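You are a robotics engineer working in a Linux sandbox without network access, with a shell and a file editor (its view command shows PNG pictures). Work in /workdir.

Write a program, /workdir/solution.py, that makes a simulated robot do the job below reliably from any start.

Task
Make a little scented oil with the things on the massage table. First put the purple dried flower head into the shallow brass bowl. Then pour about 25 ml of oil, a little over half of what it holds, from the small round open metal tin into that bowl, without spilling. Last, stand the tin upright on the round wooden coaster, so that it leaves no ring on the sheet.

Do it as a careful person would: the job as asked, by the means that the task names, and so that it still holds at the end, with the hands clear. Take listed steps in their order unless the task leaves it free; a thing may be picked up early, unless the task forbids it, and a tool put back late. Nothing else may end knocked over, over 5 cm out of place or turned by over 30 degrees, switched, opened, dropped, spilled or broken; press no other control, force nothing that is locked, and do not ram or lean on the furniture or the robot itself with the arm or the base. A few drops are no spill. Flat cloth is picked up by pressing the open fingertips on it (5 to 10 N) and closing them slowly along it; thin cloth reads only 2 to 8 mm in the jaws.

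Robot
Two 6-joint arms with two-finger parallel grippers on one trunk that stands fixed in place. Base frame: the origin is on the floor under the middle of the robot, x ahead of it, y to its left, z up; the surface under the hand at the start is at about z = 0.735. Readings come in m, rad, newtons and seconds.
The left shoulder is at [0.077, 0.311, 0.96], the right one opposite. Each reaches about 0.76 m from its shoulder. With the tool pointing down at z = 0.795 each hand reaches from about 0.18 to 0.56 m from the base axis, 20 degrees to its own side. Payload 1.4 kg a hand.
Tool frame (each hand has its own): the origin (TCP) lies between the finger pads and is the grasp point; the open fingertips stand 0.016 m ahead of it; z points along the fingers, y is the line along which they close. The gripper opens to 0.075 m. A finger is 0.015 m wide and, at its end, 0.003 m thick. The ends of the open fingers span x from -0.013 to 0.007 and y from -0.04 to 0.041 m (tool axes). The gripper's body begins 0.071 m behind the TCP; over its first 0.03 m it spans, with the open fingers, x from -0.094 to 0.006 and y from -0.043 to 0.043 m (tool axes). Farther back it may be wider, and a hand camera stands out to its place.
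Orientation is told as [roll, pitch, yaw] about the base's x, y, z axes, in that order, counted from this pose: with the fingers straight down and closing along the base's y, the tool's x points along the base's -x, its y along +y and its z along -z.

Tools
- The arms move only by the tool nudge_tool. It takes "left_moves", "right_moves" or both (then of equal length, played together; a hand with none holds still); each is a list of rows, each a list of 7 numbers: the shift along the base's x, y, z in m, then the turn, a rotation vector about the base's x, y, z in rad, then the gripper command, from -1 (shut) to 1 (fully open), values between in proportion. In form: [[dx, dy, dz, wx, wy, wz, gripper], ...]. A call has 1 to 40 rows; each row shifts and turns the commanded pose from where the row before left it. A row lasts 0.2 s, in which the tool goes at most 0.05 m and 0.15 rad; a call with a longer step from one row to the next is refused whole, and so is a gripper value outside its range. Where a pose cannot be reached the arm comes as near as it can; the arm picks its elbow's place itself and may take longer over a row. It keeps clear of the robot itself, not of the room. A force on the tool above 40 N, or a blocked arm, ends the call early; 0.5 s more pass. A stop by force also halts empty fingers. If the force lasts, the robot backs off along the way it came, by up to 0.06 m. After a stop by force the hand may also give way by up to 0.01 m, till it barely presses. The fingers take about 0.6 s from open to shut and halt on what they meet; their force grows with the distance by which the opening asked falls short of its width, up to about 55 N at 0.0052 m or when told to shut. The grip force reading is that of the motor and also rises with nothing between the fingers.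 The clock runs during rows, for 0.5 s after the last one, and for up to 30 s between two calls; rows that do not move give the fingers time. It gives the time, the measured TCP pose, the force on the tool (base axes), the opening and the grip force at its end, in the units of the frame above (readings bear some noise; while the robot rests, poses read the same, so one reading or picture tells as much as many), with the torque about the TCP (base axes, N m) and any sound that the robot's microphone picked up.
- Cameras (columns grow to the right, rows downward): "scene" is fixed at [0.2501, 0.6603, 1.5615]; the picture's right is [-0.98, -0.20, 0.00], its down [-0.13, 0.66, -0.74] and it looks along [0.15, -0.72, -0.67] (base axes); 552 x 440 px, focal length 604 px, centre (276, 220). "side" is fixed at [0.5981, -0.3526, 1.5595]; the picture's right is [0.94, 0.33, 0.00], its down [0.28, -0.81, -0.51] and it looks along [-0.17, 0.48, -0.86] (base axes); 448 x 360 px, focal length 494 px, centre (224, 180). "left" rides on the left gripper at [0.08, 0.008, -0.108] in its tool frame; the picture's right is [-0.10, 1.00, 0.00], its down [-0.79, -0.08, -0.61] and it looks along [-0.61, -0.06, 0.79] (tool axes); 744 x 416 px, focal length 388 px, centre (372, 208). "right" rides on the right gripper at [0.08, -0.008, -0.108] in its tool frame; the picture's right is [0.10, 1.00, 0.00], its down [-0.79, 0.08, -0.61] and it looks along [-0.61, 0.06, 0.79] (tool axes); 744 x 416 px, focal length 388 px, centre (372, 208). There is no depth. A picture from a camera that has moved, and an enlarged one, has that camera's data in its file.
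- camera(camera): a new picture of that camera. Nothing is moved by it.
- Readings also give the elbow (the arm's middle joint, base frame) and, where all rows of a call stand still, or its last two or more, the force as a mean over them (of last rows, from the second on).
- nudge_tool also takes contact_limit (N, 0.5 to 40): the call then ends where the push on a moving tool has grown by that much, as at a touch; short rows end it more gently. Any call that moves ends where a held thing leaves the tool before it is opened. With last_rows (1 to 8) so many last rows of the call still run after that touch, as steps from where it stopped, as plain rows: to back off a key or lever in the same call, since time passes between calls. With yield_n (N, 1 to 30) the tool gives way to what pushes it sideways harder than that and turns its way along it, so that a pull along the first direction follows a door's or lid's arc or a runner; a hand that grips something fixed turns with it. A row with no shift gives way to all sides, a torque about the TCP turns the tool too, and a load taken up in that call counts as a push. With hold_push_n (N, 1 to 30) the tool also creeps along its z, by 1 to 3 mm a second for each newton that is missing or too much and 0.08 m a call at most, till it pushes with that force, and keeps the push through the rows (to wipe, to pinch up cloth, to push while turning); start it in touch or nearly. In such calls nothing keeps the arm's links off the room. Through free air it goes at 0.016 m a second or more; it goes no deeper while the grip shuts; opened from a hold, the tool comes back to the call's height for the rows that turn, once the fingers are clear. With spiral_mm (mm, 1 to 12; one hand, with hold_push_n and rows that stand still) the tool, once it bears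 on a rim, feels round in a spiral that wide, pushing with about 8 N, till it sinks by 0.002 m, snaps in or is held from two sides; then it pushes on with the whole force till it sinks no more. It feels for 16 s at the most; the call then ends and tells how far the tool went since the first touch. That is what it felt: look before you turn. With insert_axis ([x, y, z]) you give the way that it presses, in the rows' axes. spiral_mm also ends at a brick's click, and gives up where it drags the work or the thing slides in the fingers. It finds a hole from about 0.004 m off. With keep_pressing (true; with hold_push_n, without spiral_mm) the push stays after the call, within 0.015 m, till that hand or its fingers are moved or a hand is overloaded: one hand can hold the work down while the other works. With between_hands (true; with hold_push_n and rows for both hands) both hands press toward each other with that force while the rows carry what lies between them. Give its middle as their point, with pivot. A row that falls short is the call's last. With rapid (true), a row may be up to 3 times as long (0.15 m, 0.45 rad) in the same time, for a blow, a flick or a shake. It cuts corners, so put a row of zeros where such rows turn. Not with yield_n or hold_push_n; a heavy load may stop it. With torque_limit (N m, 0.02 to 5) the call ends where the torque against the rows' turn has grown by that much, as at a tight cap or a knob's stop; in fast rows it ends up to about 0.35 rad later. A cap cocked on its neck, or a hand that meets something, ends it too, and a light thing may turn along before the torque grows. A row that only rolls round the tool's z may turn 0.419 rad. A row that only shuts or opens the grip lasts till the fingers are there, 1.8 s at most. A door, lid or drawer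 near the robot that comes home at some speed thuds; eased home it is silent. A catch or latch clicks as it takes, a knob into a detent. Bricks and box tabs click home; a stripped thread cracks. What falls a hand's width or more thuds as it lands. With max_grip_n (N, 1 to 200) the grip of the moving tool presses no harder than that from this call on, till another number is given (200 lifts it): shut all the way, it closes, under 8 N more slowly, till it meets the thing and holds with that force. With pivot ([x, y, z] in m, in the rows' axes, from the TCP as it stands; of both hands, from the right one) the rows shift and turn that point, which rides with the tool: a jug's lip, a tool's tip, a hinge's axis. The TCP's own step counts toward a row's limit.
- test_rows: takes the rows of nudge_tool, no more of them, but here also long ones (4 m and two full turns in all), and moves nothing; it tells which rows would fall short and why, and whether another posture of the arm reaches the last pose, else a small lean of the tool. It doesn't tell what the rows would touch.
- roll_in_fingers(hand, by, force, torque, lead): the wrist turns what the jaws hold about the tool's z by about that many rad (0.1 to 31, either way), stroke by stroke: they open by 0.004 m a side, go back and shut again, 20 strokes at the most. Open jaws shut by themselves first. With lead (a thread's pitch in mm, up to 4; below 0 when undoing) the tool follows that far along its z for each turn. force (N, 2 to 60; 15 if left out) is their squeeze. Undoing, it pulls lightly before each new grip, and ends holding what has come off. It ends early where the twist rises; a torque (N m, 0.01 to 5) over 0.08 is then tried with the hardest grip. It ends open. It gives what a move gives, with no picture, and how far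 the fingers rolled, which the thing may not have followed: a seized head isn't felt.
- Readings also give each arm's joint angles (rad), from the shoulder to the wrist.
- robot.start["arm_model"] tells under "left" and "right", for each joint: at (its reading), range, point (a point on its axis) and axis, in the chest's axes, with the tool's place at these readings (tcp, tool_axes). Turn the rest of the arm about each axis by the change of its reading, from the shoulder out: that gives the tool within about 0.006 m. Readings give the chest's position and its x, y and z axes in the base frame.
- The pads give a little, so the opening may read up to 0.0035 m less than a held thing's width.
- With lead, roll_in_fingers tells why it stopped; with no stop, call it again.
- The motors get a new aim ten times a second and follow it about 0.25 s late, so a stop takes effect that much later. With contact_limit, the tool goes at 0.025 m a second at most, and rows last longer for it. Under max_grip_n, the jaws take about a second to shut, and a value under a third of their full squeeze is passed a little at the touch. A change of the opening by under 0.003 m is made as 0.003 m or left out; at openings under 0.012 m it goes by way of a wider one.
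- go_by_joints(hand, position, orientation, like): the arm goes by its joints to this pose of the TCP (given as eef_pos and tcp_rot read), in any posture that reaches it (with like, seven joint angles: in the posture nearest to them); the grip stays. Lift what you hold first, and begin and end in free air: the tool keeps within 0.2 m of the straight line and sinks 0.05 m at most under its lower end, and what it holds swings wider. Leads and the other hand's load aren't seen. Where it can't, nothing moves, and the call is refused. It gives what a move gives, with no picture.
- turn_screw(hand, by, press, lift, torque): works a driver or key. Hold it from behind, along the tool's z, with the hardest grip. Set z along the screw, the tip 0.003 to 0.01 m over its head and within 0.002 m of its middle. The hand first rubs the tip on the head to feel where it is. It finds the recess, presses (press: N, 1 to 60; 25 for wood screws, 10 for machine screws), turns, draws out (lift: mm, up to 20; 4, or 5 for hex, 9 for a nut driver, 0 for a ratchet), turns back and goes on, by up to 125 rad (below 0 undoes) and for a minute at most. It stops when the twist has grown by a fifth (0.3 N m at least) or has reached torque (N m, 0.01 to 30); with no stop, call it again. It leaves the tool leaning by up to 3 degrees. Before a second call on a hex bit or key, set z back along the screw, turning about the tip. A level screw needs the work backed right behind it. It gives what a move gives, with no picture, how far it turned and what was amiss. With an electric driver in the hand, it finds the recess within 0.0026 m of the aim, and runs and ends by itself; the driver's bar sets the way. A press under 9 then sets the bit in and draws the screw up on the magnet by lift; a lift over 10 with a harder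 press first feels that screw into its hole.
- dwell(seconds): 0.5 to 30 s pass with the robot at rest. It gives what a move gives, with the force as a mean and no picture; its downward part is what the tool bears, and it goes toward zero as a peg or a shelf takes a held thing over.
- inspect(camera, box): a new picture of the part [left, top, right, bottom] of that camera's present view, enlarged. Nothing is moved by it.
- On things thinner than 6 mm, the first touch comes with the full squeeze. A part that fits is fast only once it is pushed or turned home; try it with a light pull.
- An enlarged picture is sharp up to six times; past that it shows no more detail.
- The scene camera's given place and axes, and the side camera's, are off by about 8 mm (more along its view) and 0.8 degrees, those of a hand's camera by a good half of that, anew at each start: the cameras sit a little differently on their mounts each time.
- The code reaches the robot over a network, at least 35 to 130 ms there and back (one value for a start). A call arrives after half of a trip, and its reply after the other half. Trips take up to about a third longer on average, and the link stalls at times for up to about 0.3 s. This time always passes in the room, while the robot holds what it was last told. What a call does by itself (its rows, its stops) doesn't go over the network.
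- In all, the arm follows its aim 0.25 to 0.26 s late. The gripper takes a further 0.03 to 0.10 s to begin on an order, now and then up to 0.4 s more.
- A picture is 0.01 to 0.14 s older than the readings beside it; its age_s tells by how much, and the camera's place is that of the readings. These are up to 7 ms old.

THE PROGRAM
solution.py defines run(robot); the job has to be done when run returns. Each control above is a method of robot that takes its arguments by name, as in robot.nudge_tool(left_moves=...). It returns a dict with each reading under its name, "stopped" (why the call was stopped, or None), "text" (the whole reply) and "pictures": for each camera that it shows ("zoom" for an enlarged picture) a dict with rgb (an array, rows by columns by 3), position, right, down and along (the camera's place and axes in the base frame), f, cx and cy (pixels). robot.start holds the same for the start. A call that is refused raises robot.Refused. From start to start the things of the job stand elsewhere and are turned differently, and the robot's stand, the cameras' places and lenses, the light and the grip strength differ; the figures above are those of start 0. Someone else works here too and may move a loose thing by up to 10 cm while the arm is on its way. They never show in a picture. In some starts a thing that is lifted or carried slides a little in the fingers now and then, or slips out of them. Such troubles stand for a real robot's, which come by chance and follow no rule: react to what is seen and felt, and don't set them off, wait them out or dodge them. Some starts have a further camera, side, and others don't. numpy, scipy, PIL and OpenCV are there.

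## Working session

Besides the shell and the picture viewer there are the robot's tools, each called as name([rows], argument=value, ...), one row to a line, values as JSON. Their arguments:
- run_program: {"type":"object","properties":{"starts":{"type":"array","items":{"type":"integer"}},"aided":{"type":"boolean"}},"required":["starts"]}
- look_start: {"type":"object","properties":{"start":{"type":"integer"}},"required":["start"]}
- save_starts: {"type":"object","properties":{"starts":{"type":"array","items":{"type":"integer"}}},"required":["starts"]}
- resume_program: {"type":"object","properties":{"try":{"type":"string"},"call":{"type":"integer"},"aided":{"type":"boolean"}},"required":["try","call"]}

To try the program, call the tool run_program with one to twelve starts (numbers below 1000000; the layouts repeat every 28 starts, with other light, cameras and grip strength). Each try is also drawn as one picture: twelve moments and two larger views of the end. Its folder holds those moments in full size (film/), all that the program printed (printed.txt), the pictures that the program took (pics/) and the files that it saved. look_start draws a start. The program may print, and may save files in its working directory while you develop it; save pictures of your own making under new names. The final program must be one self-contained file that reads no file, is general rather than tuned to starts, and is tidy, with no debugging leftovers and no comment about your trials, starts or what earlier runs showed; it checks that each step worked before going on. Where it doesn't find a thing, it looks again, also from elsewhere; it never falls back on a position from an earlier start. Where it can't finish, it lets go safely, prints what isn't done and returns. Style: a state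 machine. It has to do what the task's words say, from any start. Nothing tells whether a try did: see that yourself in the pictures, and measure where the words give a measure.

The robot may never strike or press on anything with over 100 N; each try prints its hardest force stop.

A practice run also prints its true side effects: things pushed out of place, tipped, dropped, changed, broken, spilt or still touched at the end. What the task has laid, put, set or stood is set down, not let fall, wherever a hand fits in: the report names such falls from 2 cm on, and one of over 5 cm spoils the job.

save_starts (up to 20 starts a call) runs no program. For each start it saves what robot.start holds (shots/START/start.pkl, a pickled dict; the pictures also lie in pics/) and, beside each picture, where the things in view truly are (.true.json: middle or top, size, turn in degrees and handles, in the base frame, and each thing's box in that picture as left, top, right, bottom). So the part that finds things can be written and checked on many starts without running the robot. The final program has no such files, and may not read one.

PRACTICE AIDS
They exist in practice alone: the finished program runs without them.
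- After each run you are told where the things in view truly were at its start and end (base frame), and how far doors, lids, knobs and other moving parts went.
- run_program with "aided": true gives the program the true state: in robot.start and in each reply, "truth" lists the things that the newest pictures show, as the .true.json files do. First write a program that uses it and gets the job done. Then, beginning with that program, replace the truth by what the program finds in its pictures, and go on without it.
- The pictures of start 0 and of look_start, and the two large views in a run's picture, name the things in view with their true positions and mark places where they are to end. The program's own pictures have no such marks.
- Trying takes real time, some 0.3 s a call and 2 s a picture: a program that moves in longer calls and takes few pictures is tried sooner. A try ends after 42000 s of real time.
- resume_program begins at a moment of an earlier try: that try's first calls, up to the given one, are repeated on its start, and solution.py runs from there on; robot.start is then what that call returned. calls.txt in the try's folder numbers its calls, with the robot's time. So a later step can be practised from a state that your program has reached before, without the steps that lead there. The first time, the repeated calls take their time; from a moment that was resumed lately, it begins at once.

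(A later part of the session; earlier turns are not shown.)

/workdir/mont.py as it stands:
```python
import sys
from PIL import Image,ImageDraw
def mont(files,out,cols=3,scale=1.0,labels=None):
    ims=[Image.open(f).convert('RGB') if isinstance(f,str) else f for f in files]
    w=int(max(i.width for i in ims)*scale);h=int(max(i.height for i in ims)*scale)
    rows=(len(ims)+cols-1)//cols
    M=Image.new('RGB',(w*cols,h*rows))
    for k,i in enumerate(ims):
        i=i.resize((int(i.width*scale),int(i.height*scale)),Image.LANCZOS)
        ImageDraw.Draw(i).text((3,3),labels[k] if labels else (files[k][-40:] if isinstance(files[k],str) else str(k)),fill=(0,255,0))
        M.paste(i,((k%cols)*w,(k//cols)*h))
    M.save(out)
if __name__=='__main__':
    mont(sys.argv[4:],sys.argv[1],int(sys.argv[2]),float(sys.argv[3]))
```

View /workdir/m1.png

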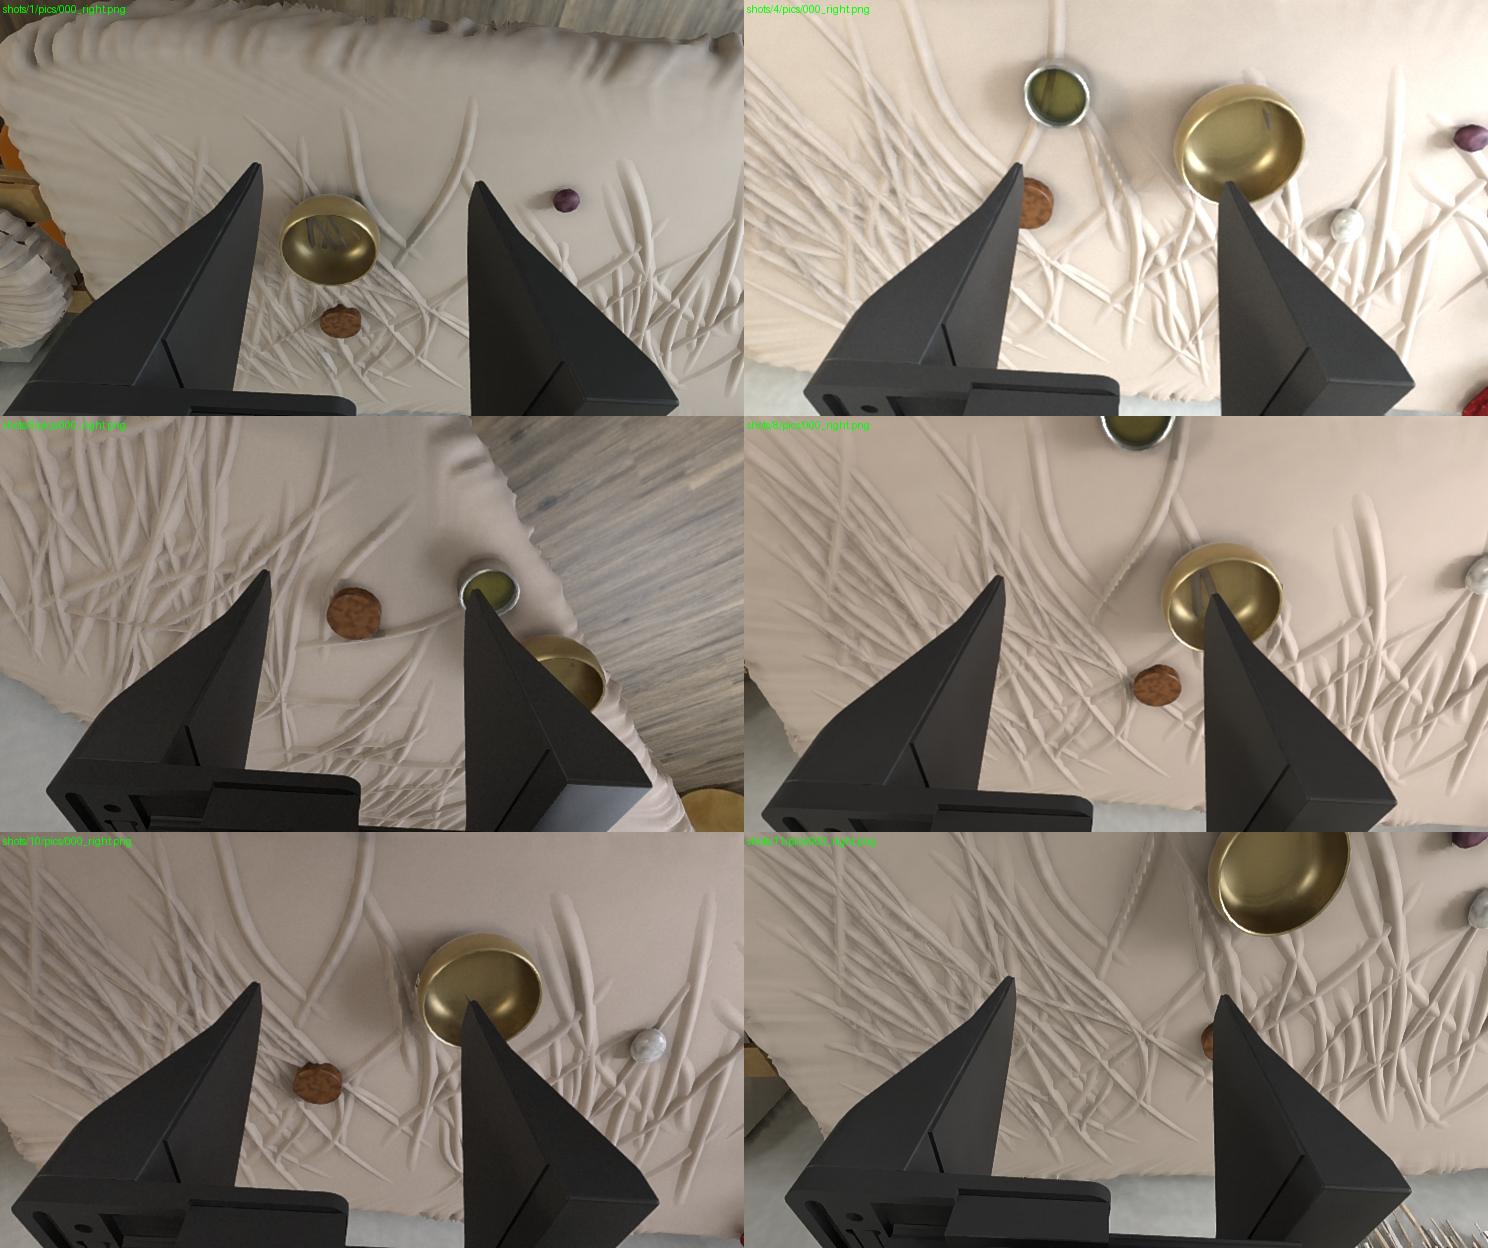

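View /workdir/m2.png

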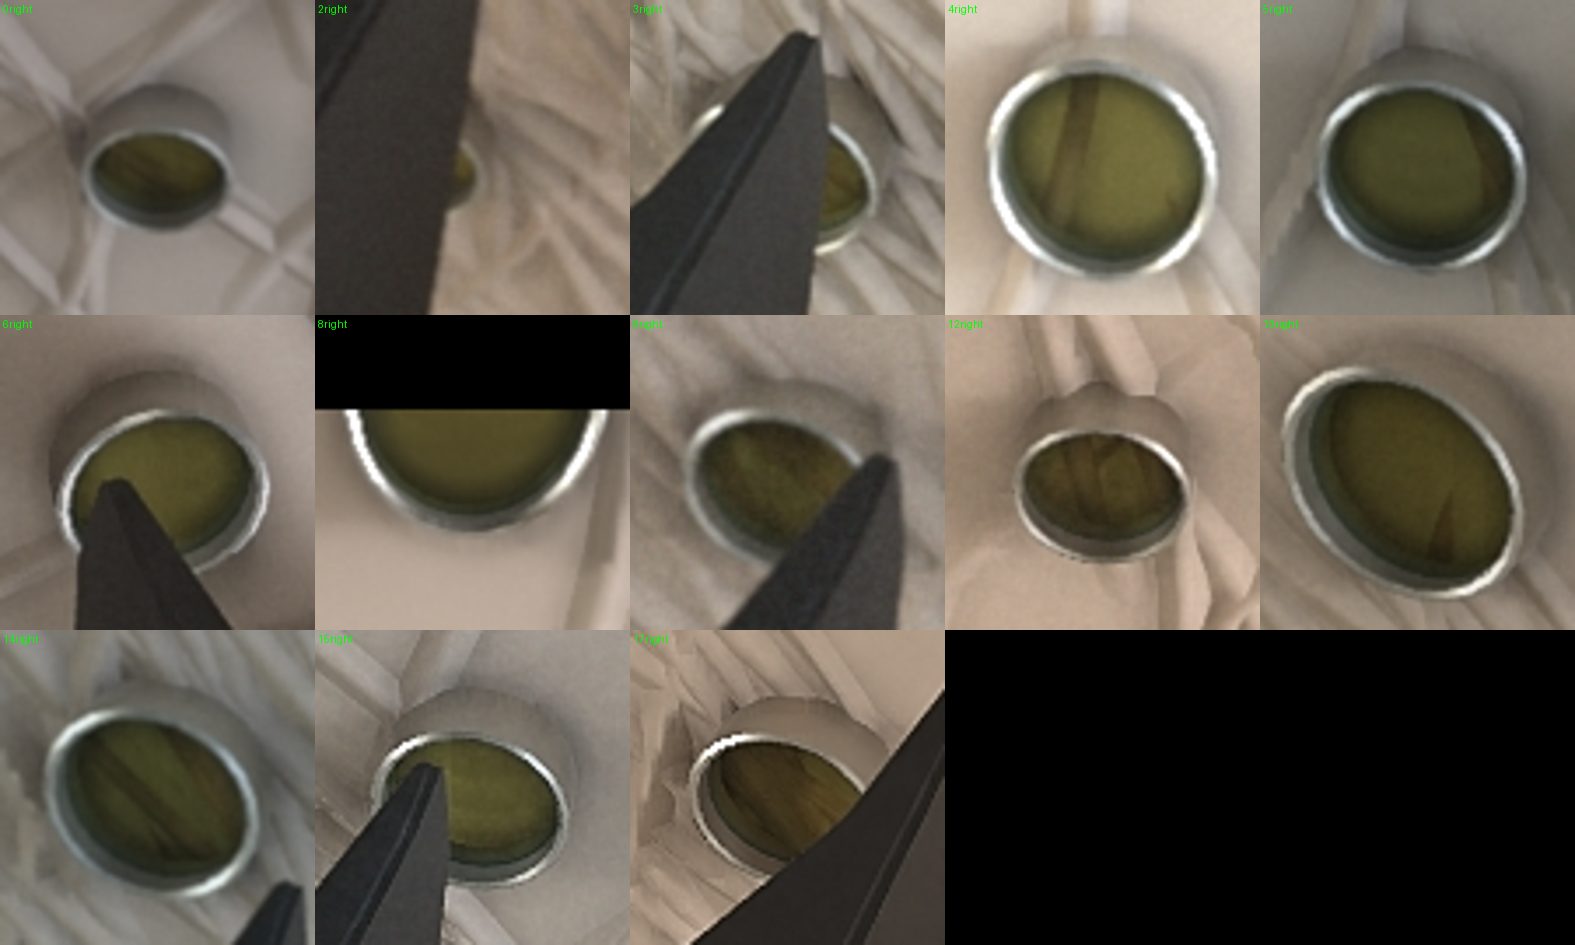

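```bash
cd /workdir && cat > kin0.py <<'E'
import pickle,numpy as np
from scipy.spatial.transform import Rotation as Rot
np.set_printoptions(precision=4,suppress=True,linewidth=200)
def fk(m,q):
    R=np.eye(3);t=np.zeros(3);pts=[];ax=[]
    for p,a,q0,qq in zip(m['point'],m['axis'],m['at'],q):
        p=np.array(p);a=np.array(a)
        pts.append(R@p+t);ax.append(R@a)
        if np.linalg.norm(a)<.5: continue
        r=Rot.from_rotvec(a/np.linalg.norm(a)*(qq-q0)).as_matrix()
        t=t+R@(p-r@p);R=R@r
    return R@np.array(m['tcp'])+t,R@np.array(m['tool_axes']).T,np.array(pts),np.array(ax)
for s in (0,1,8):
  d=pickle.load(open(f'shots/{s}/start.pkl','rb'))
  for h in ('left','right'):
    m=d['arm_model'][h]
    p,R,pts,ax=fk(m,[0,0,0,np.pi/2,np.pi/2,np.pi/2,0])
    print(s,h,p,R.ravel())
    if s==0: print(np.hstack([pts,ax]))
E
python3 kin0.py
```

```text
0 left [0.281  0.3    0.0837] [-1.      0.0001  0.0001  0.0001  1.     -0.     -0.      0.0001 -1.    ]
[[ 0.06    0.3    -0.0409  0.      0.     -1.    ]
 [ 0.08    0.2999 -0.      0.      1.      0.    ]
 [ 0.08    0.2999 -0.      0.      0.      0.    ]
 [ 0.08    0.3     0.264   0.      1.      0.    ]
 [ 0.325   0.3     0.3241  0.      1.     -0.    ]
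 [ 0.3645  0.3     0.2501  1.     -0.      0.    ]
 [ 0.325   0.3     0.2148 -0.0001  0.      1.    ]]
0 right [ 0.281  -0.2999  0.0837] [-1.      0.      0.      0.      1.      0.0001  0.      0.     -1.    ]
[[ 0.06   -0.3    -0.0409  0.      0.      1.    ]
 [ 0.08   -0.3     0.      0.0001  1.      0.    ]
 [ 0.08   -0.3     0.      0.      0.      0.    ]
 [ 0.08   -0.3     0.264   0.0001  1.     -0.    ]
 [ 0.325  -0.3     0.324   0.0001  1.     -0.    ]
 [ 0.3645 -0.3     0.25   -1.      0.0001 -0.    ]
 [ 0.325  -0.3     0.2147  0.      0.0001 -1.    ]]
1 left [0.281  0.3    0.0836] [-1.     -0.0001 -0.     -0.0001  1.     -0.0001  0.0001 -0.0001 -1.    ]
1 right [ 0.281  -0.3     0.0837] [-1.      0.     -0.0001 -0.      1.     -0.      0.0001 -0.     -1.    ]
8 left [0.2809 0.3    0.0837] [-1.     -0.0001  0.     -0.      1.      0.     -0.     -0.     -1.    ]
8 right [ 0.2809 -0.3     0.0837] [-1.      0.0001 -0.0001  0.0001  1.      0.      0.0001 -0.     -1.    ]
```

```bash
cd /workdir && cat > solution.py <<'E'
import numpy as np, pickle, time
from scipy.spatial.transform import Rotation as Rot
def run(robot):
    log=[]
    def rec(n,r):
        print('-----',n); print(r['text']); print(list(r.keys()), {k:v['rgb'].shape for k,v in r['pictures'].items()})
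        log.append((n,r))
    print(robot.start.get('truth'))
    rec('a',robot.nudge_tool(right_moves=[[0.01,0,-0.02,0,0,0,1]]*3))
    rec('b',robot.nudge_tool(right_moves=[[0.0,0,0,0,0,0,1]]*3))
    rec('c',robot.nudge_tool(right_moves=[[0.0,-0.01,-0.01,0,0,0,1]]*5))
    rec('cam',robot.camera(camera='right'))
    rec('z',robot.inspect(camera='right',box=[272,0,472,200]))
    rec('z2',robot.inspect(camera='scene',box=[140,200,220,280]))
    rec('t',robot.test_rows(right_moves=[[0.4,0,0,0,0,0,1]]))
    rec('d',robot.dwell(seconds=1))
    pickle.dump(log,open('log.pkl','wb'))
E
```

```text
(no output)
```

run_program(starts=[4], aided=true)

```text
start 4: the program ran to its end; ended at 6 s after 8 calls; force stops 0; side effects: none; picture: runs/002_start4/film.png
truly, at the start (base frame, m): dried flower head middle [0.359, 0.226, 0.745], turned 51.0 degrees; singing bowl middle [0.383, -0.017, 0.761], turned 162.0 degrees; empty balm tin middle [0.356, -0.191, 0.748], turned -146.0 degrees; wooden coaster middle [0.489, -0.225, 0.744], turned 61.0 degrees; howlite stone middle [0.479, 0.15, 0.746], turned 0.0 degrees
truly, at the end (base frame, m): dried flower head middle [0.359, 0.226, 0.745], turned 51.0 degrees; singing bowl middle [0.383, -0.017, 0.761], turned 162.0 degrees; empty balm tin middle [0.356, -0.191, 0.748], turned -146.0 degrees; wooden coaster middle [0.489, -0.225, 0.744], turned 61.0 degrees; howlite stone middle [0.479, 0.15, 0.746], turned 0.0 degrees
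bow: [0.156, -0.265, 1.2109]
right joints allow a turn about the tool's z of: [1.745, -2.443]
chest position: [-0.0, 0.0001, 0.9601]
chest axes: [[1.0, 0.0, 0.0], [0.0, 1.0, 0.0], [0.0, 0.0, 1.0]]
['stopped', 'text', 'time', 'left_eef_pos', 'left_tcp_rot', 'left_contact_force', 'left_moment', 'left_grip_width', 'left_grip_force', 'left_joint angles', 'left_elbow', 'right_eef_pos', 'right_tcp_rot', 'right_contact_force', 'right_moment', 'right_grip_width', 'right_grip_force', 'right_joint angles', 'right_elbow', "right joints allow a turn about the tool's z of", 'chest position', 'chest axes', 'truth', 'pictures'] {}
----- cam
taken
['stopped', 'text', 'taken', 'truth', 'pictures'] {'right': (416, 744, 3)}
----- z
2.08 times; it has an f, cx and cy of its own
['stopped', 'text', '2.08 times; it has an f, cx and cy of its own', 'truth', 'pictures'] {'zoom': (416, 744, 3)}
----- z2
5.50 times; it has an f, cx and cy of its own
['stopped', 'text', '5.50 times; it has an f, cx and cy of its own', 'truth', 'pictures'] {'zoom': (440, 552, 3)}
----- t
right hand would fall short: row 1 (row 1: joint 4 at its end (1 is at the shoulder); short by 0.226 m and 0.0 rad; no clear posture reaches the last pose from here)
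['stopped', 'text', 'right hand would fall short', 'truth', 'pictures'] {}
----- d
time: 5.6
left_eef_pos: [0.3108, 0.124, 0.9985]
left_tcp_rot: [0.001, -0.007, 0.0]
left_contact_force: [-0.1, 0.0, -0.3]
left_mean force: [-0.05, 0.04, -0.05]
left_moment: [0.0, 0.02, -0.03]
left_grip_width: 0.075
left_grip_force: 0.2
left_joint angles: [0.541, 0.274, 0.0, 1.438, 1.426, 1.576, 0.541]
left_elbow: [0.1381, 0.253, 1.214]
right_eef_pos: [0.3342, -0.1837, 0.8866]
right_tcp_rot: [0.002, 0.009, 0.0]
right_contact_force: [3.3, 2.4, 0.5]
right_mean force: [3.71, 2.21, 0.24]
right_moment: [-0.03, 0.02, -0.06]
right_grip_width: 0.075
right_grip_force: 0.1
right_joint angles: [0.349, 0.319, 0.0, 1.833, 0.998, 1.567, 0.347]
right_elbow: [0.1569, -0.265, 1.211]
chest position: [-0.0, 0.0001, 0.9601]
chest axes: [[1.0, 0.0, 0.0], [0.0, 1.0, 0.0], [0.0, 0.0, 1.0]]
['stopped', 'text', 'time', 'left_eef_pos', 'left_tcp_rot', 'left_contact_force', 'left_mean force', 'left_moment', 'left_grip_width', 'left_grip_force', 'left_joint angles', 'left_elbow', 'right_eef_pos', 'right_tcp_rot', 'right_contact_force', 'right_mean force', 'right_moment', 'right_grip_width', 'right_grip_force', 'right_joint angles', 'right_elbow', 'chest position', 'chest axes', 'truth', 'pictures'] {}
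```

```bash
cd /workdir && ls -R runs/002_start4; grep -E "^(-----|time|right_eef|right_tcp|right_contact)" runs/002_start4/printed.txt; head -c 600 runs/002_start4/printed.txt; cat runs/002_start4/calls.txt; cat runs/002_start4/pics/*zoom.json; python3 mont.py m1.png 2 1 runs/002_start4/pics/00[1-9]*.png
```

```text
runs/002_start4:
calls.txt
film
film.png
log.pkl
pics
printed.txt
solution.py

runs/002_start4/film:
00_0s.png
01_0s.png
02_0s.png
03_6s.png
04_6s.png
05_6s.png
06_6s.png
07_6s.png
08_6s.png
09_6s.png
10_6s.png
11_6s.png

runs/002_start4/pics:
000_left.json
000_left.png
000_right.json
000_right.png
000_scene.json
000_scene.png
000_side.json
000_side.png
004_right.json
004_right.png
005_zoom.json
005_zoom.png
006_zoom.json
006_zoom.png
----- a
time: 1.2
right_eef_pos: [0.3356, -0.1339, 0.9427]
right_tcp_rot: [0.012, -0.012, 0.002]
right_contact_force: [-0.4, 0.6, 2.5]
----- b
time: 2.3
right_eef_pos: [0.3356, -0.1339, 0.9427]
right_tcp_rot: [0.012, -0.012, 0.002]
right_contact_force: [-0.6, 0.2, 2.8]
----- c
time: 3.9
right_eef_pos: [0.3343, -0.1837, 0.8867]
right_tcp_rot: [0.002, 0.009, 0.002]
right_contact_force: [4.9, 2.3, 0.4]
----- cam
----- z
----- z2
----- t
----- d
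time: 5.6
right_eef_pos: [0.3342, -0.1837, 0.8866]
right_tcp_rot: [0.002, 0.009, 0.0]
right_contact_force: [3.3, 2.4, 0.5]
[{'name': 'dried flower head', 'centre': [0.359, 0.226, 0.745], 'size': [0.026, 0.024, 0.02], 'yaw': 51.0, 'tilt': 0, 'foot_top_z': [0.735, 0.755]}, {'name': 'singing bowl', 'centre': [0.383, -0.017, 0.761], 'size': [0.12, 0.12, 0.052], 'yaw': 162.0, 'tilt': 0, 'foot_top_z': [0.735, 0.787]}, {'name': 'empty balm tin', 'centre': [0.356, -0.191, 0.748], 'size': [0.06, 0.06, 0.026], 'yaw': -146.0, 'tilt': 0, 'foot_top_z': [0.735, 0.761]}, {'name': 'wooden coaster', 'centre': [0.489, -0.225, 0.744], 'size': [0.062, 0.062, 0.018], 'yaw': 61.0, 'tilt': 0, 'foot_top_z': [0.735, 0.753]}, {'name': 'how1 1.2 s nudge_tool
2 2.3 s nudge_tool
3 3.9 s nudge_tool
4 3.9 s camera
5 4.0 s inspect
6 4.0 s inspect
7 4.0 s test_rows
8 5.6 s dwell
{"position": [0.2545, -0.1922, 0.9958], "right": [-0.0993, 0.995, 0.002], "down": [0.7918, 0.0778, 0.6058], "along": [0.6026, 0.0618, -0.7956], "f": 806.7, "cx": 372.0, "cy": 432.6, "age_s": 0.031}{"position": [0.7858, 0.3643, 1.4535], "right": [-0.5953, 0.8035, 0.0], "down": [0.5564, 0.4122, -0.7214], "along": [-0.5797, -0.4294, -0.6925], "f": 2928.3, "cx": 804.0, "cy": 110.0, "age_s": 0.048}
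```

View /workdir/m1.png

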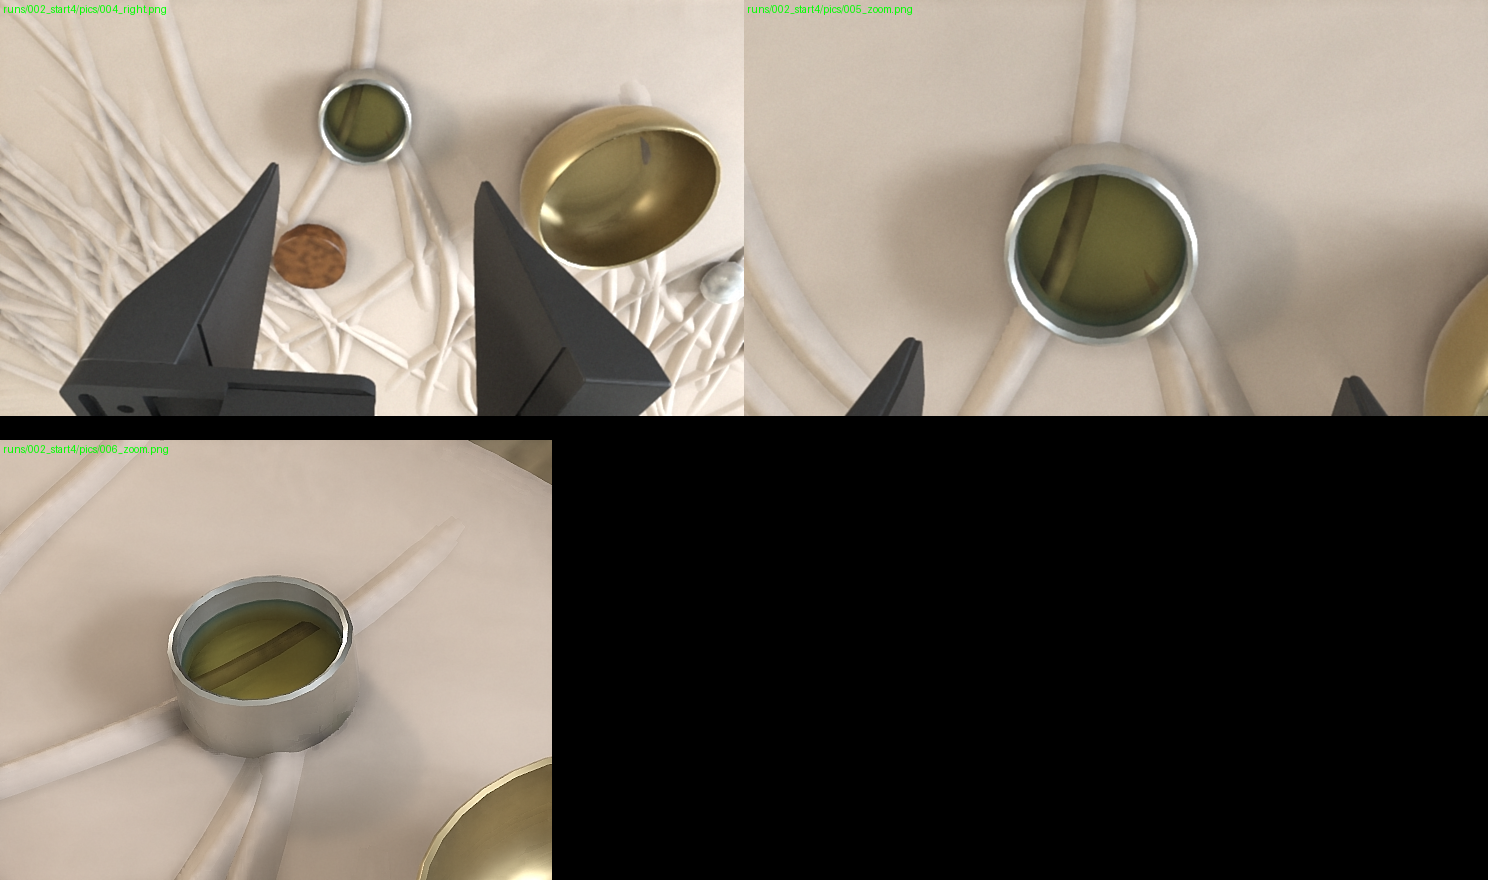

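```bash
cd /workdir && cat > base0.py <<'E'
import numpy as np, pickle, time
from scipy.spatial.transform import Rotation as Rot
DOWN=np.diag([-1.,1,-1])
def rv(v): return Rot.from_rotvec(v).as_matrix()
def lg(R): return Rot.from_matrix(R).as_rotvec()
def toolR(yaw,lean,roll=0):
    return rv([0,0,yaw])@rv([roll,0,0])@rv([0,-lean,0])@DOWN
def pose(r,h):
    return np.array(r[h+'_eef_pos']),Rot.from_euler('xyz',r[h+'_tcp_rot']).as_matrix()@DOWN
def fk(m,q):
    R=np.eye(3);t=np.zeros(3);pts=[];ax=[]
    for p,a,q0,qq in zip(m['point'],m['axis'],m['at'],q):
        p=np.array(p);a=np.array(a)
        pts.append(R@p+t);ax.append(R@a)
        if np.linalg.norm(a)<.5: continue
        r=rv(a/np.linalg.norm(a)*(qq-q0))
        t=t+R@(p-r@p);R=R@r
    o=np.array([0,0,.96])
    return R@np.array(m['tcp'])+t+o,R@np.array(m['tool_axes']).T,np.array(pts)+o,np.array(ax)
def ik(m,p,R):
    q=np.array(m['at']);rg=np.array(m['range'])
    for i in range(60):
        P,Q,pts,ax=fk(m,q)
        e=np.r_[p-P,.2*lg(R@Q.T)]
        if np.linalg.norm(e)<1e-4: return q
        J=np.vstack([np.cross(ax,P-pts).T,.2*ax.T])
        d=J.T@np.linalg.solve(J@J.T+1e-5*np.eye(6),e)
        q=np.clip(q+d/max(1,np.abs(d).max()/.3),rg[:,0]+.05*(rg[:,1]>0),rg[:,1]-.05*(rg[:,1]>0))
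    return None
class Bot:
    def __init__(s,robot):
        s.r=robot;s.last=robot.start;s.log=[('start',robot.start)]
        s.cmd={h:pose(robot.start,h) for h in('left','right')};s.g={'left':1,'right':1}
    def move(s,h,p,R,g=None,v=.03,w=.1,**k):
        if g is not None:s.g[h]=g
        p0,R0=s.cmd[h];d=np.r_[p-p0,lg(R@R0.T)]
        n=int(max(1,np.ceil(np.linalg.norm(d[:3])/v),np.ceil(np.linalg.norm(d[3:])/w)))
        rows=[list(map(float,d/n))+[s.g[h]]]*n
        for i in range(0,n,40):
            s.last=s.r.nudge_tool(**{h+'_moves':rows[i:i+40]},**k)
        s.cmd[h]=(np.array(p),R)
        P,Q=pose(s.last,h)
        print(h,'t',s.last['time'],np.round(p,3),'err',np.round((P-p)*1e3,1),np.round(np.degrees(lg(Q@R.T)),2),s.last[h+'_contact_force'],s.last[h+'_grip_width'],s.last[h+'_grip_force'],s.last['stopped'])
        s.log.append(('move',h,p,R,s.last))
    def pic(s,c,box=None):
        r=s.r.camera(camera=c) if box is None else s.r.inspect(camera=c,box=[int(b) for b in box])
        s.log.append(('pic',c,box,r,s.last));s.truth=r.get('truth')
        return list(r['pictures'].values())[0]
    def save(s): pickle.dump(s.log,open('log.pkl','wb'))
def proj(pic,X):
    d=np.asarray(X)-pic['position'];z=d@pic['along']
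    return np.stack([pic['cx']+pic['f']*(d@pic['right'])/z,pic['cy']+pic['f']*(d@pic['down'])/z],-1)
E
cat base0.py > solution.py; cat >> solution.py <<'E'
def run(robot):
    b=Bot(robot);T={t['name']:np.array(t['centre']) for t in robot.start['truth']}
    for c in('scene','side'):
        pic=robot.start['pictures'].get(c)
        if pic is None: continue
        for n in ('dried flower head','singing bowl','empty balm tin','wooden coaster'):
            u=proj(pic,T[n]);r=50 if 'bowl' in n else 37
            b.pic(c,[u[0]-r,u[1]-r,u[0]+r,u[1]+r])
    rng=np.random.default_rng(1)
    for h,sg,N in(('right',-1,30),('left',1,20)):
        o='left' if h=='right' else 'right'
        b.move(o,np.array([.25,-sg*.45,1.05]),toolR(-sg*.5,0))
        m=robot.start['arm_model'][h];k=0
        while k<N:
            tgt=T[rng.choice(['singing bowl','empty balm tin','wooden coaster'] if h=='right' else ['singing bowl','dried flower head'])]
            az=np.arctan2(tgt[1]-sg*.3,tgt[0]-.06)
            R=toolR(az+rng.uniform(-.7,.7),rng.uniform(-.1,.7),rng.uniform(-.1,.1))
            dirn=R@np.array([-.35,0,.93]);p=tgt-dirn*rng.uniform(.25,.4)-R@np.array([.08,0,-.108])+rng.normal(0,.02,3)
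            if p[2]<.84 or p[0]<.22: continue
            q=ik(m,p,R)
            if q is None: continue
            b.move(h,p,R);b.pic(h);k+=1
    b.save()
E
```

```text
(no output)
```

run_program(starts=[2,3,12], aided=true)

```text
start 2: the program ran to its end; ended at 122 s after 110 calls; force stops 0; side effects: none; picture: runs/003_start2/film.png
truly, at the start (base frame, m): dried flower head middle [0.48, 0.075, 0.745], turned 37.0 degrees; singing bowl middle [0.486, -0.123, 0.761], turned 25.0 degrees; empty balm tin middle [0.584, -0.345, 0.748], turned -30.0 degrees; wooden coaster middle [0.624, -0.1, 0.744], turned -56.0 degrees; neck pillow middle [0.36, 0.81, 0.841]; knee bolster middle [0.55, 0.75, 0.85]
truly, at the end (base frame, m): dried flower head middle [0.48, 0.075, 0.745], turned 37.0 degrees; singing bowl middle [0.486, -0.123, 0.761], turned 25.0 degrees; empty balm tin middle [0.584, -0.345, 0.748], turned -30.0 degrees; wooden coaster middle [0.624, -0.1, 0.744], turned -56.0 degrees; howlite stone middle [0.59, 0.069, 0.746], turned 0.0 degrees
 0.86 ] err [-3.5 -0.2  2.1] [0.29 0.42 0.25] [-6.3, -3.9, -0.2] 0.075 0.1 None
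right t 70.1 [ 0.436 -0.272  0.927] err [-1.1  4.6 -3.8] [0.2  0.49 0.36] [-0.3, 0.7, -0.7] 0.075 0.1 None
right t 72.8 [ 0.25 -0.45  1.05] err [ 8.5 13.5 -9.8] [-1.55 -1.76 -0.07] [-1.1, 1.9, -2.1] 0.075 0.1 None
left t 76.1 [0.424 0.124 0.922] err [  7.7  -8.3 -14.7] [ 1.32 -0.74 -7.23] [-5.0, 3.6, -0.7] 0.075 0.0 None
left t 78.4 [ 0.41  -0.107  0.868] err [  9.5  -7.1 -14. ] [ 4.46 -1.3  -6.36] [-4.7, 8.5, -0.4] 0.075 0.0 None
left t 81.0 [0.417 0.156 0.933] err [ 14.2 -10.6 -20.4] [ 2.67 -2.66 -6.51] [-0.1, -0.3, -0.9] 0.075 0.0 None
left t 83.0 [ 0.337 -0.007  0.933] err [  9.7  -6.8 -17.3] [ 3.62 -2.23 -6.99] [-3.6, 5.2, -1.1] 0.075 0.2 None
left t 84.7 [0.452 0.081 0.893] err [ 11.7  -9.1 -14. ] [ 1.54 -1.49 -7.25] [-9.4, 5.3, -1.8] 0.075 0.1 None
left t 87.0 [0.394 0.062 0.961] err [ 13.7  -9.6 -24.5] [ 2.37  0.46 -7.69] [-1.9, 0.9, -2.7] 0.075 0.1 None
left t 89.1 [ 0.351 -0.093  0.848] err [ 12.5 -11.1 -13.5] [ 4.2  -0.64 -5.91] [-0.2, 0.4, 0.9] 0.075 0.0 None
left t 91.3 [0.456 0.097 0.911] err [ 10.8  -9.9 -17. ] [ 1.57 -0.84 -7.8 ] [-9.4, 5.7, -2.1] 0.075 0.1 None
left t 93.2 [0.345 0.202 0.921] err [ 13.8 -10.9 -16.5] [ 3.27 -4.09 -5.74] [0.2, -1.1, 0.3] 0.075 0.2 None
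left t 95.9 [ 0.4   -0.091  0.891] err [ 12.9 -10.8 -13. ] [ 2.73 -2.24 -7.14] [-2.4, 3.9, 0.7] 0.075 0.1 None
left t 97.9 [0.324 0.081 0.885] err [ 12.5 -12.7 -20.8] [ 5.26  0.1  -6.71] [3.3, -4.7, -1.0] 0.075 0.0 None
left t 100.8 [ 0.408 -0.014  0.883] err [ 12.1  -9.  -15.8] [ 2.17 -4.74 -6.22] [-6.9, 5.4, -0.2] 0.075 0.1 None
left t 103.2 [0.429 0.039 0.862] err [ 11.1 -11.2 -15.4] [ 3.26 -1.32 -7.64] [-2.3, 2.4, 0.0] 0.075 0.0 None
left t 106.3 [ 0.435 -0.077  0.898] err [ 14.4  -8.9 -13.1] [ 1.19 -4.35 -6.18] [-9.6, 8.5, -1.2] 0.075 0.1 None
left t 108.3 [ 0.364 -0.046  0.934] err [ 12.9  -7.4 -26.9] [ 3.35 -0.55 -7.68] [0.3, 0.5, -1.6] 0.075 0.0 None
left t 110.2 [ 0.309 -0.079  0.887] err [ 12.6  -9.9 -20.3] [ 5.53 -1.14 -5.94] [3.8, -7.7, -1.0] 0.075 0.0 None
left t 112.6 [0.451 0.093 0.887] err [ 13.2  -8.7 -12.6] [ 0.94 -0.39 -7.65] [-8.5, 4.5, -0.8] 0.075 0.1 None
left t 115.8 [0.388 0.024 0.984] err [ 15.   -9.  -21.9] [ 1.87 -3.48 -6.62] [7.6, -4.8, 1.7] 0.075 0.0 None
left t 118.9 [0.242 0.041 0.918] err [ 13.5  -9.5 -17.2] [ 4.45 -0.27 -6.34] [0.6, 2.3, 0.5] 0.075 0.0 None
left t 121.8 [0.417 0.133 0.963] err [ 10.5  -8.3 -16.8] [ 0.1  -2.51 -7.48] [-7.2, 3.6, -2.7] 0.075 0.0 None

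start 3: the program ran to its end; ended at 124 s after 110 calls; force stops 0; side effects: none; picture: runs/003_start3/film.png
truly, at the start (base frame, m): dried flower head middle [0.462, 0.238, 0.745], turned 156.0 degrees; singing bowl middle [0.477, 0.069, 0.761], turned -66.0 degrees; empty balm tin middle [0.484, -0.28, 0.748], turned -96.0 degrees; wooden coaster middle [0.695, -0.154, 0.744], turned -115.0 degrees; knee bolster middle [0.45, 0.75, 0.85]; neck pillow middle [0.26, 0.81, 0.841]
truly, at the end (base frame, m): dried flower head middle [0.462, 0.238, 0.745], turned 156.0 degrees; singing bowl middle [0.477, 0.069, 0.761], turned -66.0 degrees; empty balm tin middle [0.484, -0.28, 0.748], turned -96.0 degrees; wooden coaster middle [0.695, -0.154, 0.744], turned -115.0 degrees; howlite stone middle [0.572, 0.2, 0.746], turned 0.0 degrees
3.0 [ 0.46  -0.039  0.868] err [-2.6 -2.8  1.7] [-0.47  0.17 -0.65] [-6.8, -3.9, -0.9] 0.075 0.0 None
right t 74.6 [ 0.381 -0.063  0.933] err [ 4.1  1.8 -0.8] [-0.24 -0.37  0.56] [5.4, 1.6, -0.6] 0.075 0.0 None
right t 78.3 [ 0.25 -0.45  1.05] err [ 10.1  30.5 -10.4] [ 0.26 -2.79  6.27] [-2.2, 4.6, -3.5] 0.075 0.0 None
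left t 81.2 [0.429 0.226 0.893] err [  2.3   3.9 -15.1] [ 1.57 -0.14 -7.53] [2.3, 1.8, 0.8] 0.075 0.0 None
left t 83.6 [0.385 0.192 0.961] err [  4.4   4.6 -22.1] [ 1.74  1.42 -8.36] [0.7, 1.0, -4.2] 0.075 0.0 None
left t 85.8 [0.342 0.066 0.848] err [  5.3   2.1 -13.7] [ 4.36  0.87 -6.04] [-0.9, 1.3, 2.3] 0.075 0.1 None
left t 88.1 [0.436 0.245 0.911] err [  4.    3.7 -15.1] [ 1.96 -0.35 -7.86] [-6.7, 0.8, -1.8] 0.075 0.1 None
left t 90.0 [0.284 0.313 0.921] err [  7.6   4.  -15.2] [ 4.75 -2.76 -6.01] [2.4, 0.1, -0.2] 0.075 0.1 None
left t 92.8 [0.435 0.074 0.929] err [  6.9   4.7 -13.8] [ 0.85 -1.17 -8.2 ] [-3.3, 2.2, -0.2] 0.075 0.1 None
left t 95.0 [0.413 0.154 1.009] err [  7.    1.  -21.1] [ 1.89 -1.67 -7.72] [7.9, -3.8, 3.7] 0.075 0.0 None
left t 96.5 [0.462 0.146 0.928] err [  3.4   3.4 -13.5] [ 0.98 -2.22 -7.64] [-9.0, 1.8, -2.1] 0.075 0.1 None
left t 99.0 [0.398 0.114 0.992] err [  5.5   3.2 -21.9] [ 2.21  0.36 -8.02] [-3.8, 3.0, -2.5] 0.075 0.2 None
left t 100.5 [0.407 0.085 0.945] err [  4.    3.4 -14.7] [ 1.58 -0.76 -8.53] [-4.6, 2.4, -0.9] 0.075 0.0 None
left t 102.1 [0.37  0.128 1.037] err [  5.4   1.5 -23.2] [ 2.35 -0.19 -7.91] [-1.3, 0.2, -2.5] 0.075 0.1 None
left t 104.0 [0.384 0.076 0.891] err [  6.1   3.1 -12.8] [ 3.51 -0.66 -7.39] [-0.4, 1.5, 2.0] 0.075 0.1 None
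left t 106.2 [0.313 0.202 0.885] err [  3.7   0.7 -18.6] [ 5.03  2.14 -7.49] [3.2, -3.2, 0.2] 0.075 0.1 None
left t 110.3 [0.471 0.11  0.894] err [  6.7   6.2 -14.6] [ 0.77 -1.45 -7.5 ] [0.7, -0.5, 0.4] 0.075 0.1 None
left t 112.5 [0.368 0.153 0.883] err [  5.7   2.9 -20.8] [ 3.99 -2.94 -7.28] [5.1, -2.7, 0.0] 0.075 0.0 None
left t 115.3 [0.412 0.181 0.862] err [  4.4   1.5 -16.8] [ 3.09  0.17 -7.99] [1.3, 0.1, 0.9] 0.075 0.1 None
left t 118.5 [0.408 0.104 0.898] err [  5.    6.1 -18.9] [ 2.57 -3.24 -6.62] [-1.9, 0.6, -0.1] 0.075 0.1 None
left t 120.6 [0.347 0.115 0.934] err [  3.6   5.1 -23.9] [ 2.91  0.55 -7.67] [-1.8, 3.4, -2.9] 0.075 0.2 None
left t 121.9 [0.397 0.112 0.947] err [  3.4   3.6 -16.8] [ 1.39 -0.73 -7.94] [-9.1, 4.1, -1.8] 0.075 0.0 None
left t 124.1 [0.297 0.06  0.887] err [  4.4   5.9 -21.5] [ 5.48  1.07 -6.44] [4.0, -4.0, -1.0] 0.075 0.0 None

start 12: the program ran to its end; ended at 125 s after 110 calls; force stops 0; side effects: none; picture: runs/003_start12/film.png
truly, at the start (base frame, m): dried flower head middle [0.332, 0.306, 0.745], turned -114.0 degrees; singing bowl middle [0.388, 0.124, 0.761], turned 129.0 degrees; empty balm tin middle [0.484, -0.073, 0.748], turned 9.0 degrees; wooden coaster middle [0.64, -0.079, 0.744], turned -82.0 degrees; howlite stone middle [0.54, 0.346, 0.746], turned 0.0 degrees
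truly, at the end (base frame, m): dried flower head middle [0.332, 0.306, 0.745], turned -114.0 degrees; singing bowl middle [0.388, 0.124, 0.761], turned 129.0 degrees; empty balm tin middle [0.484, -0.073, 0.748], turned 9.0 degrees; wooden coaster middle [0.64, -0.079, 0.744], turned -82.0 degrees; howlite stone middle [0.54, 0.346, 0.746], turned 0.0 degrees
3.0 [0.39  0.011 0.868] err [ 4.7  0.3 -0.4] [-0.35  0.19 -0.78] [-0.4, -1.0, -0.3] 0.075 0.0 None
right t 76.3 [ 0.552 -0.075  0.932] err [ 0.5  5.1 -1.9] [0.09 0.42 0.68] [-12.1, -6.8, -3.9] 0.075 0.1 None
right t 80.3 [ 0.25 -0.45  1.05] err [ 24.4  28.5 -12.9] [-0.58 -1.38  2.47] [1.0, 0.7, -1.8] 0.075 0.0 None
left t 82.6 [0.299 0.285 0.893] err [ 14.2 -52.8 -11.4] [ 1.31 -0.24 -7.35] [-2.9, 2.6, -1.0] 0.075 0.2 None
left t 85.1 [0.264 0.244 0.961] err [ 13.9 -52.2 -18.5] [ 1.62  1.2  -7.31] [3.8, 0.0, 0.0] 0.075 0.0 None
left t 87.5 [0.253 0.12  0.848] err [ 15.2 -54.1 -13. ] [ 3.98  0.9  -5.2 ] [-1.5, 0.0, 2.7] 0.075 0.1 None
left t 89.7 [0.307 0.305 0.911] err [ 12.8 -52.7 -14.9] [ 1.77  0.06 -6.64] [-2.9, 0.7, -1.7] 0.075 0.1 None
left t 92.0 [0.345 0.128 0.929] err [ 15.8 -50.1 -13.1] [ 1.06 -0.9  -6.89] [-4.7, 4.5, -1.9] 0.075 0.1 None
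left t 94.2 [0.323 0.208 1.009] err [ 16.1 -53.6 -17.3] [ 1.33 -1.18 -6.6 ] [6.3, -3.6, 2.5] 0.075 0.1 None
left t 95.8 [0.372 0.2   0.928] err [ 11.7 -49.6 -12.3] [ 0.85 -1.47 -6.45] [-4.8, 1.9, -1.4] 0.075 0.0 None
left t 98.0 [0.309 0.168 0.992] err [ 15.1 -50.6 -20.8] [ 2.06  0.62 -7.12] [4.9, -2.2, -0.2] 0.075 0.1 None
left t 99.5 [0.317 0.139 0.945] err [ 12.7 -49.3 -13.2] [ 1.48 -0.7  -7.25] [-3.4, 3.0, -0.4] 0.075 0.2 None
left t 101.1 [0.281 0.182 1.037] err [ 15.  -51.3 -21.2] [ 1.64 -0.26 -6.81] [0.3, -1.0, -2.4] 0.075 0.1 None
left t 103.2 [0.295 0.13  0.891] err [ 15.7 -52.3 -11.8] [ 2.87 -0.61 -6.41] [2.8, -2.1, 1.5] 0.075 0.1 None
left t 106.2 [0.382 0.164 0.894] err [ 12.2 -50.5 -13.7] [ 0.68 -1.29 -6.86] [-6.9, 2.8, -0.2] 0.075 0.0 None
left t 108.4 [0.278 0.206 0.883] err [ 15.8 -51.3 -15.6] [ 3.33 -2.79 -6.01] [5.1, -1.7, 1.2] 0.075 0.1 None
left t 111.6 [0.286 0.239 0.862] err [ 13.5 -51.8 -16.5] [ 2.57  0.87 -7.14] [-2.4, 1.3, -1.2] 0.075 0.1 None
left t 115.0 [0.318 0.158 0.898] err [ 15.3 -49.8 -14.1] [ 2.07 -3.12 -5.59] [-3.5, 2.7, -0.8] 0.075 0.0 None
left t 117.2 [0.258 0.168 0.934] err [ 14.2 -50.2 -16. ] [ 2.31  0.08 -7.06] [-0.1, 1.8, -1.5] 0.075 0.1 None
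left t 119.2 [0.365 0.105 0.979] err [ 13.3 -50.  -13.4] [ 0.21 -0.84 -7.39] [-9.1, 6.7, -3.9] 0.075 0.0 None
left t 120.8 [0.308 0.166 0.947] err [ 16.7 -51.9 -17.3] [ 1.27  0.42 -6.39] [3.5, -3.8, 0.5] 0.075 0.1 None
left t 122.2 [0.307 0.113 0.946] err [ 13.4 -50.8 -15.9] [ 2.74  0.5  -6.84] [-2.4, 5.1, -1.0] 0.075 0.2 None
left t 124.4 [0.31  0.309 0.887] err [ 17.8 -49.8 -12.5] [ 0.57 -0.37 -6.75] [2.1, -0.8, 1.0] 0.075 0.0 None
```

```bash
cd /workdir; head -32 runs/003_start2/printed.txt | cut -c1-95; python3 - <<'E'
import pickle
for s in (2,3,12):
  L=pickle.load(open(f'runs/003_start{s}/log.pkl','rb'))
  base=set(L[0][1].keys())
  for e in L:
    if e[0]=='move':
        ex={k:v for k,v in e[4].items() if k not in base and 'allow a turn' not in k}
        if ex: print(s,e[1],e[4]['time'],ex,e[4][e[1]+'_joint angles'])
E
```

```text
left t 1.9 [0.25 0.45 1.05] err [ 12.1  -9.8 -19.7] [ 0.05  0.59 -8.37] [-2.7, -2.7, -3.7] 0.07
right t 3.8 [ 0.431 -0.113  0.939] err [-0.6 -1.9  0.9] [0.29 0.21 0.3 ] [-9.6, -5.2, -3.1] 0.0
right t 6.7 [ 0.452 -0.43   0.887] err [0.1 1.1 1.6] [-0.5  -0.07 -0.3 ] [-2.3, 3.1, 1.4] 0.075
right t 8.9 [ 0.355 -0.23   0.919] err [3.8 0.6 0. ] [-0.04 -0.41  0.45] [4.2, 0.2, -0.6] 0.075
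right t 11.2 [ 0.366 -0.128  0.933] err [-0.9 -0.3 -0.1] [ 0.23 -0.18  0.45] [-3.2, -4.3, -1.4]
right t 13.4 [ 0.538 -0.152  0.894] err [-2.   1.5  1.6] [-0.13 -0.75 -0.32] [-10.0, -1.7, -1.4
right t 16.1 [ 0.473 -0.425  0.876] err [-0.7  3.   1.6] [-0.47 -0.26 -0.09] [0.1, -1.1, 1.0] 0
right t 18.6 [ 0.368 -0.205  0.987] err [-2.6  1.9 -3.6] [0.01 0.47 0.18] [-2.0, -1.1, -4.3] 0.
right t 21.0 [ 0.492 -0.081  0.85 ] err [-2.7 -0.7  2.5] [-0.21  0.4   0.47] [-4.8, -5.6, -0.1]
right t 23.9 [ 0.505 -0.382  0.927] err [-1.1 -0.   4.5] [-0.37 -0.26 -0.16] [-8.8, 2.1, -3.4] 
right t 26.6 [ 0.56  -0.126  0.86 ] err [-3.5 -1.3  3.2] [-0.25  0.31 -0.27] [-10.2, -2.0, 0.0]
right t 29.4 [ 0.435 -0.32   0.901] err [-0.4  3.8 -1.6] [0.15 0.54 1.  ] [4.9, 0.2, 0.3] 0.075
right t 30.7 [ 0.419 -0.282  0.945] err [-2.   0.6 -4.7] [0.06 0.69 0.27] [3.1, -1.2, -0.3] 0.0
right t 32.2 [ 0.518 -0.318  0.898] err [-1.3  2.6  3.4] [ 0.07 -0.74 -0.07] [-8.3, -0.3, -1.1]
right t 34.7 [ 0.566 -0.063  0.842] err [-0.8  1.9  5.1] [0.23 0.27 0.38] [-9.1, -5.6, 0.7] 0.0
right t 37.7 [ 0.447 -0.361  0.961] err [-1.8  1.8 -4.2] [-0.01  0.61 -0.23] [-2.9, 2.0, -3.1] 
right t 38.8 [ 0.453 -0.393  0.984] err [-1.5  4.4  2.4] [ 0.31 -0.39  0.9 ] [-5.4, 3.0, -3.4] 
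right t 40.6 [ 0.526 -0.365  0.844] err [-3.3 -3.1  3.1] [-0.35 -0.09 -0.08] [-8.5, 1.5, -0.3] 
right t 43.3 [ 0.459 -0.243  0.875] err [ 0.2  1.  -3.5] [0.38 0.36 0.46] [-2.3, -2.4, -1.4] 0.
right t 46.8 [ 0.391 -0.277  0.983] err [-2.9  1.6 -0.7] [-0.28 -0.1  -0.22] [-5.1, 1.0, -2.7] 
right t 48.8 [ 0.415 -0.101  0.91 ] err [-1.5 -1.1  3.2] [ 0.71 -0.36  0.21] [-6.9, -5.1, -2.4]
right t 51.7 [ 0.497 -0.297  0.96 ] err [-2.7  3.6  2.2] [ 0.44 -0.44  0.59] [-8.9, 1.0, -3.9] 
right t 54.3 [ 0.424 -0.314  0.967] err [ 0.3  1.3 -2.8] [-0.03  0.31 -0.35] [4.9, 0.7, 0.8] 0.
right t 56.3 [ 0.506 -0.375  0.854] err [-0.5  0.7  4.5] [-0.5  -0.44  0.49] [3.4, -0.2, 0.3] 0
right t 58.0 [ 0.483 -0.348  0.972] err [-2.3  0.8  0.1] [ 0.17 -0.21  0.32] [-9.7, 1.2, -3.9] 
right t 59.4 [ 0.518 -0.311  0.885] err [0.5 0.9 5.4] [ 0.2  -0.39  0.2 ] [-3.4, -0.6, 1.5] 0.0
right t 61.6 [ 0.454 -0.114  0.872] err [-1.6  0.2  2.6] [-0.15 -0.62  0.07] [-12.2, -4.9, -1.5
right t 63.7 [ 0.535 -0.3    0.845] err [-2.8  4.6 -4.2] [0.19 0.59 0.38] [-0.2, 0.0, 0.1] 0.07
right t 66.1 [ 0.412 -0.133  0.955] err [-0.7 -0.5 -5.1] [-0.46  0.62 -0.66] [2.7, -0.1, 0.0] 0
right t 67.8 [ 0.499 -0.078  0.86 ] err [-3.5 -0.2  2.1] [0.29 0.42 0.25] [-6.3, -3.9, -0.2] 0.
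right t 70.1 [ 0.436 -0.272  0.927] err [-1.1  4.6 -3.8] [0.2  0.49 0.36] [-0.3, 0.7, -0.7] 0.0
right t 72.8 [ 0.25 -0.45  1.05] err [ 8.5 13.5 -9.8] [-1.55 -1.76 -0.07] [-1.1, 1.9, -2.1] 0.0
2 left 1.9 {'left hand out of reach, approached as far as the arm can': 'row 4 (row 4: joint 4 at its end (1 is at the shoulder); short by 0.007 m and 0.035 rad)'} [-0.564, 0.086, 0.0, 1.536, 1.525, 1.578, -0.209]
2 right 72.8 {'right hand out of reach, approached as far as the arm can': 'row 10 (row 10: joint 4 at its end (1 is at the shoulder); short by 0.017 m and 0.035 rad)'} [-0.583, 0.035, 0.0, 1.543, 1.524, 1.576, -0.082]
3 left 2.4 {'left hand out of reach, approached as far as the arm can': 'row 4 (row 4: joint 4 at its end (1 is at the shoulder); short by 0.006 m and 0.052 rad)'} [-0.611, 0.093, 0.0, 1.534, 1.524, 1.578, -0.267]
3 right 78.3 {'right hand out of reach, approached as far as the arm can': 'row 15 (row 15: joint 4 at its end (1 is at the shoulder); short by 0.005 m and 0.017 rad)'} [-0.532, 0.007, 0.0, 1.574, 1.522, 1.541, -0.141]
12 left 3.4 {'left hand out of reach, approached as far as the arm can': 'row 7 (row 7: joint 4 at its end (1 is at the shoulder); short by 0.029 m and 0.07 rad)'} [-0.433, 0.007, 0.0, 1.611, 1.524, 1.578, -0.058]
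12 right 80.3 {'right hand out of reach, approached as far as the arm can': 'row 16 (row 16: joint 4 at its end (1 is at the shoulder); short by 0.005 m and 0.017 rad)'} [-0.508, 0.07, 0.0, 1.522, 1.525, 1.567, -0.052]
```

```bash
cd /workdir && python3 mont.py m1.png 4 0.85 runs/003_start2/pics/00[1-4]_zoom.png runs/003_start3/pics/00[1-4]_zoom.png runs/003_start12/pics/00[1-4]_zoom.png
```

```text
(no output)
```

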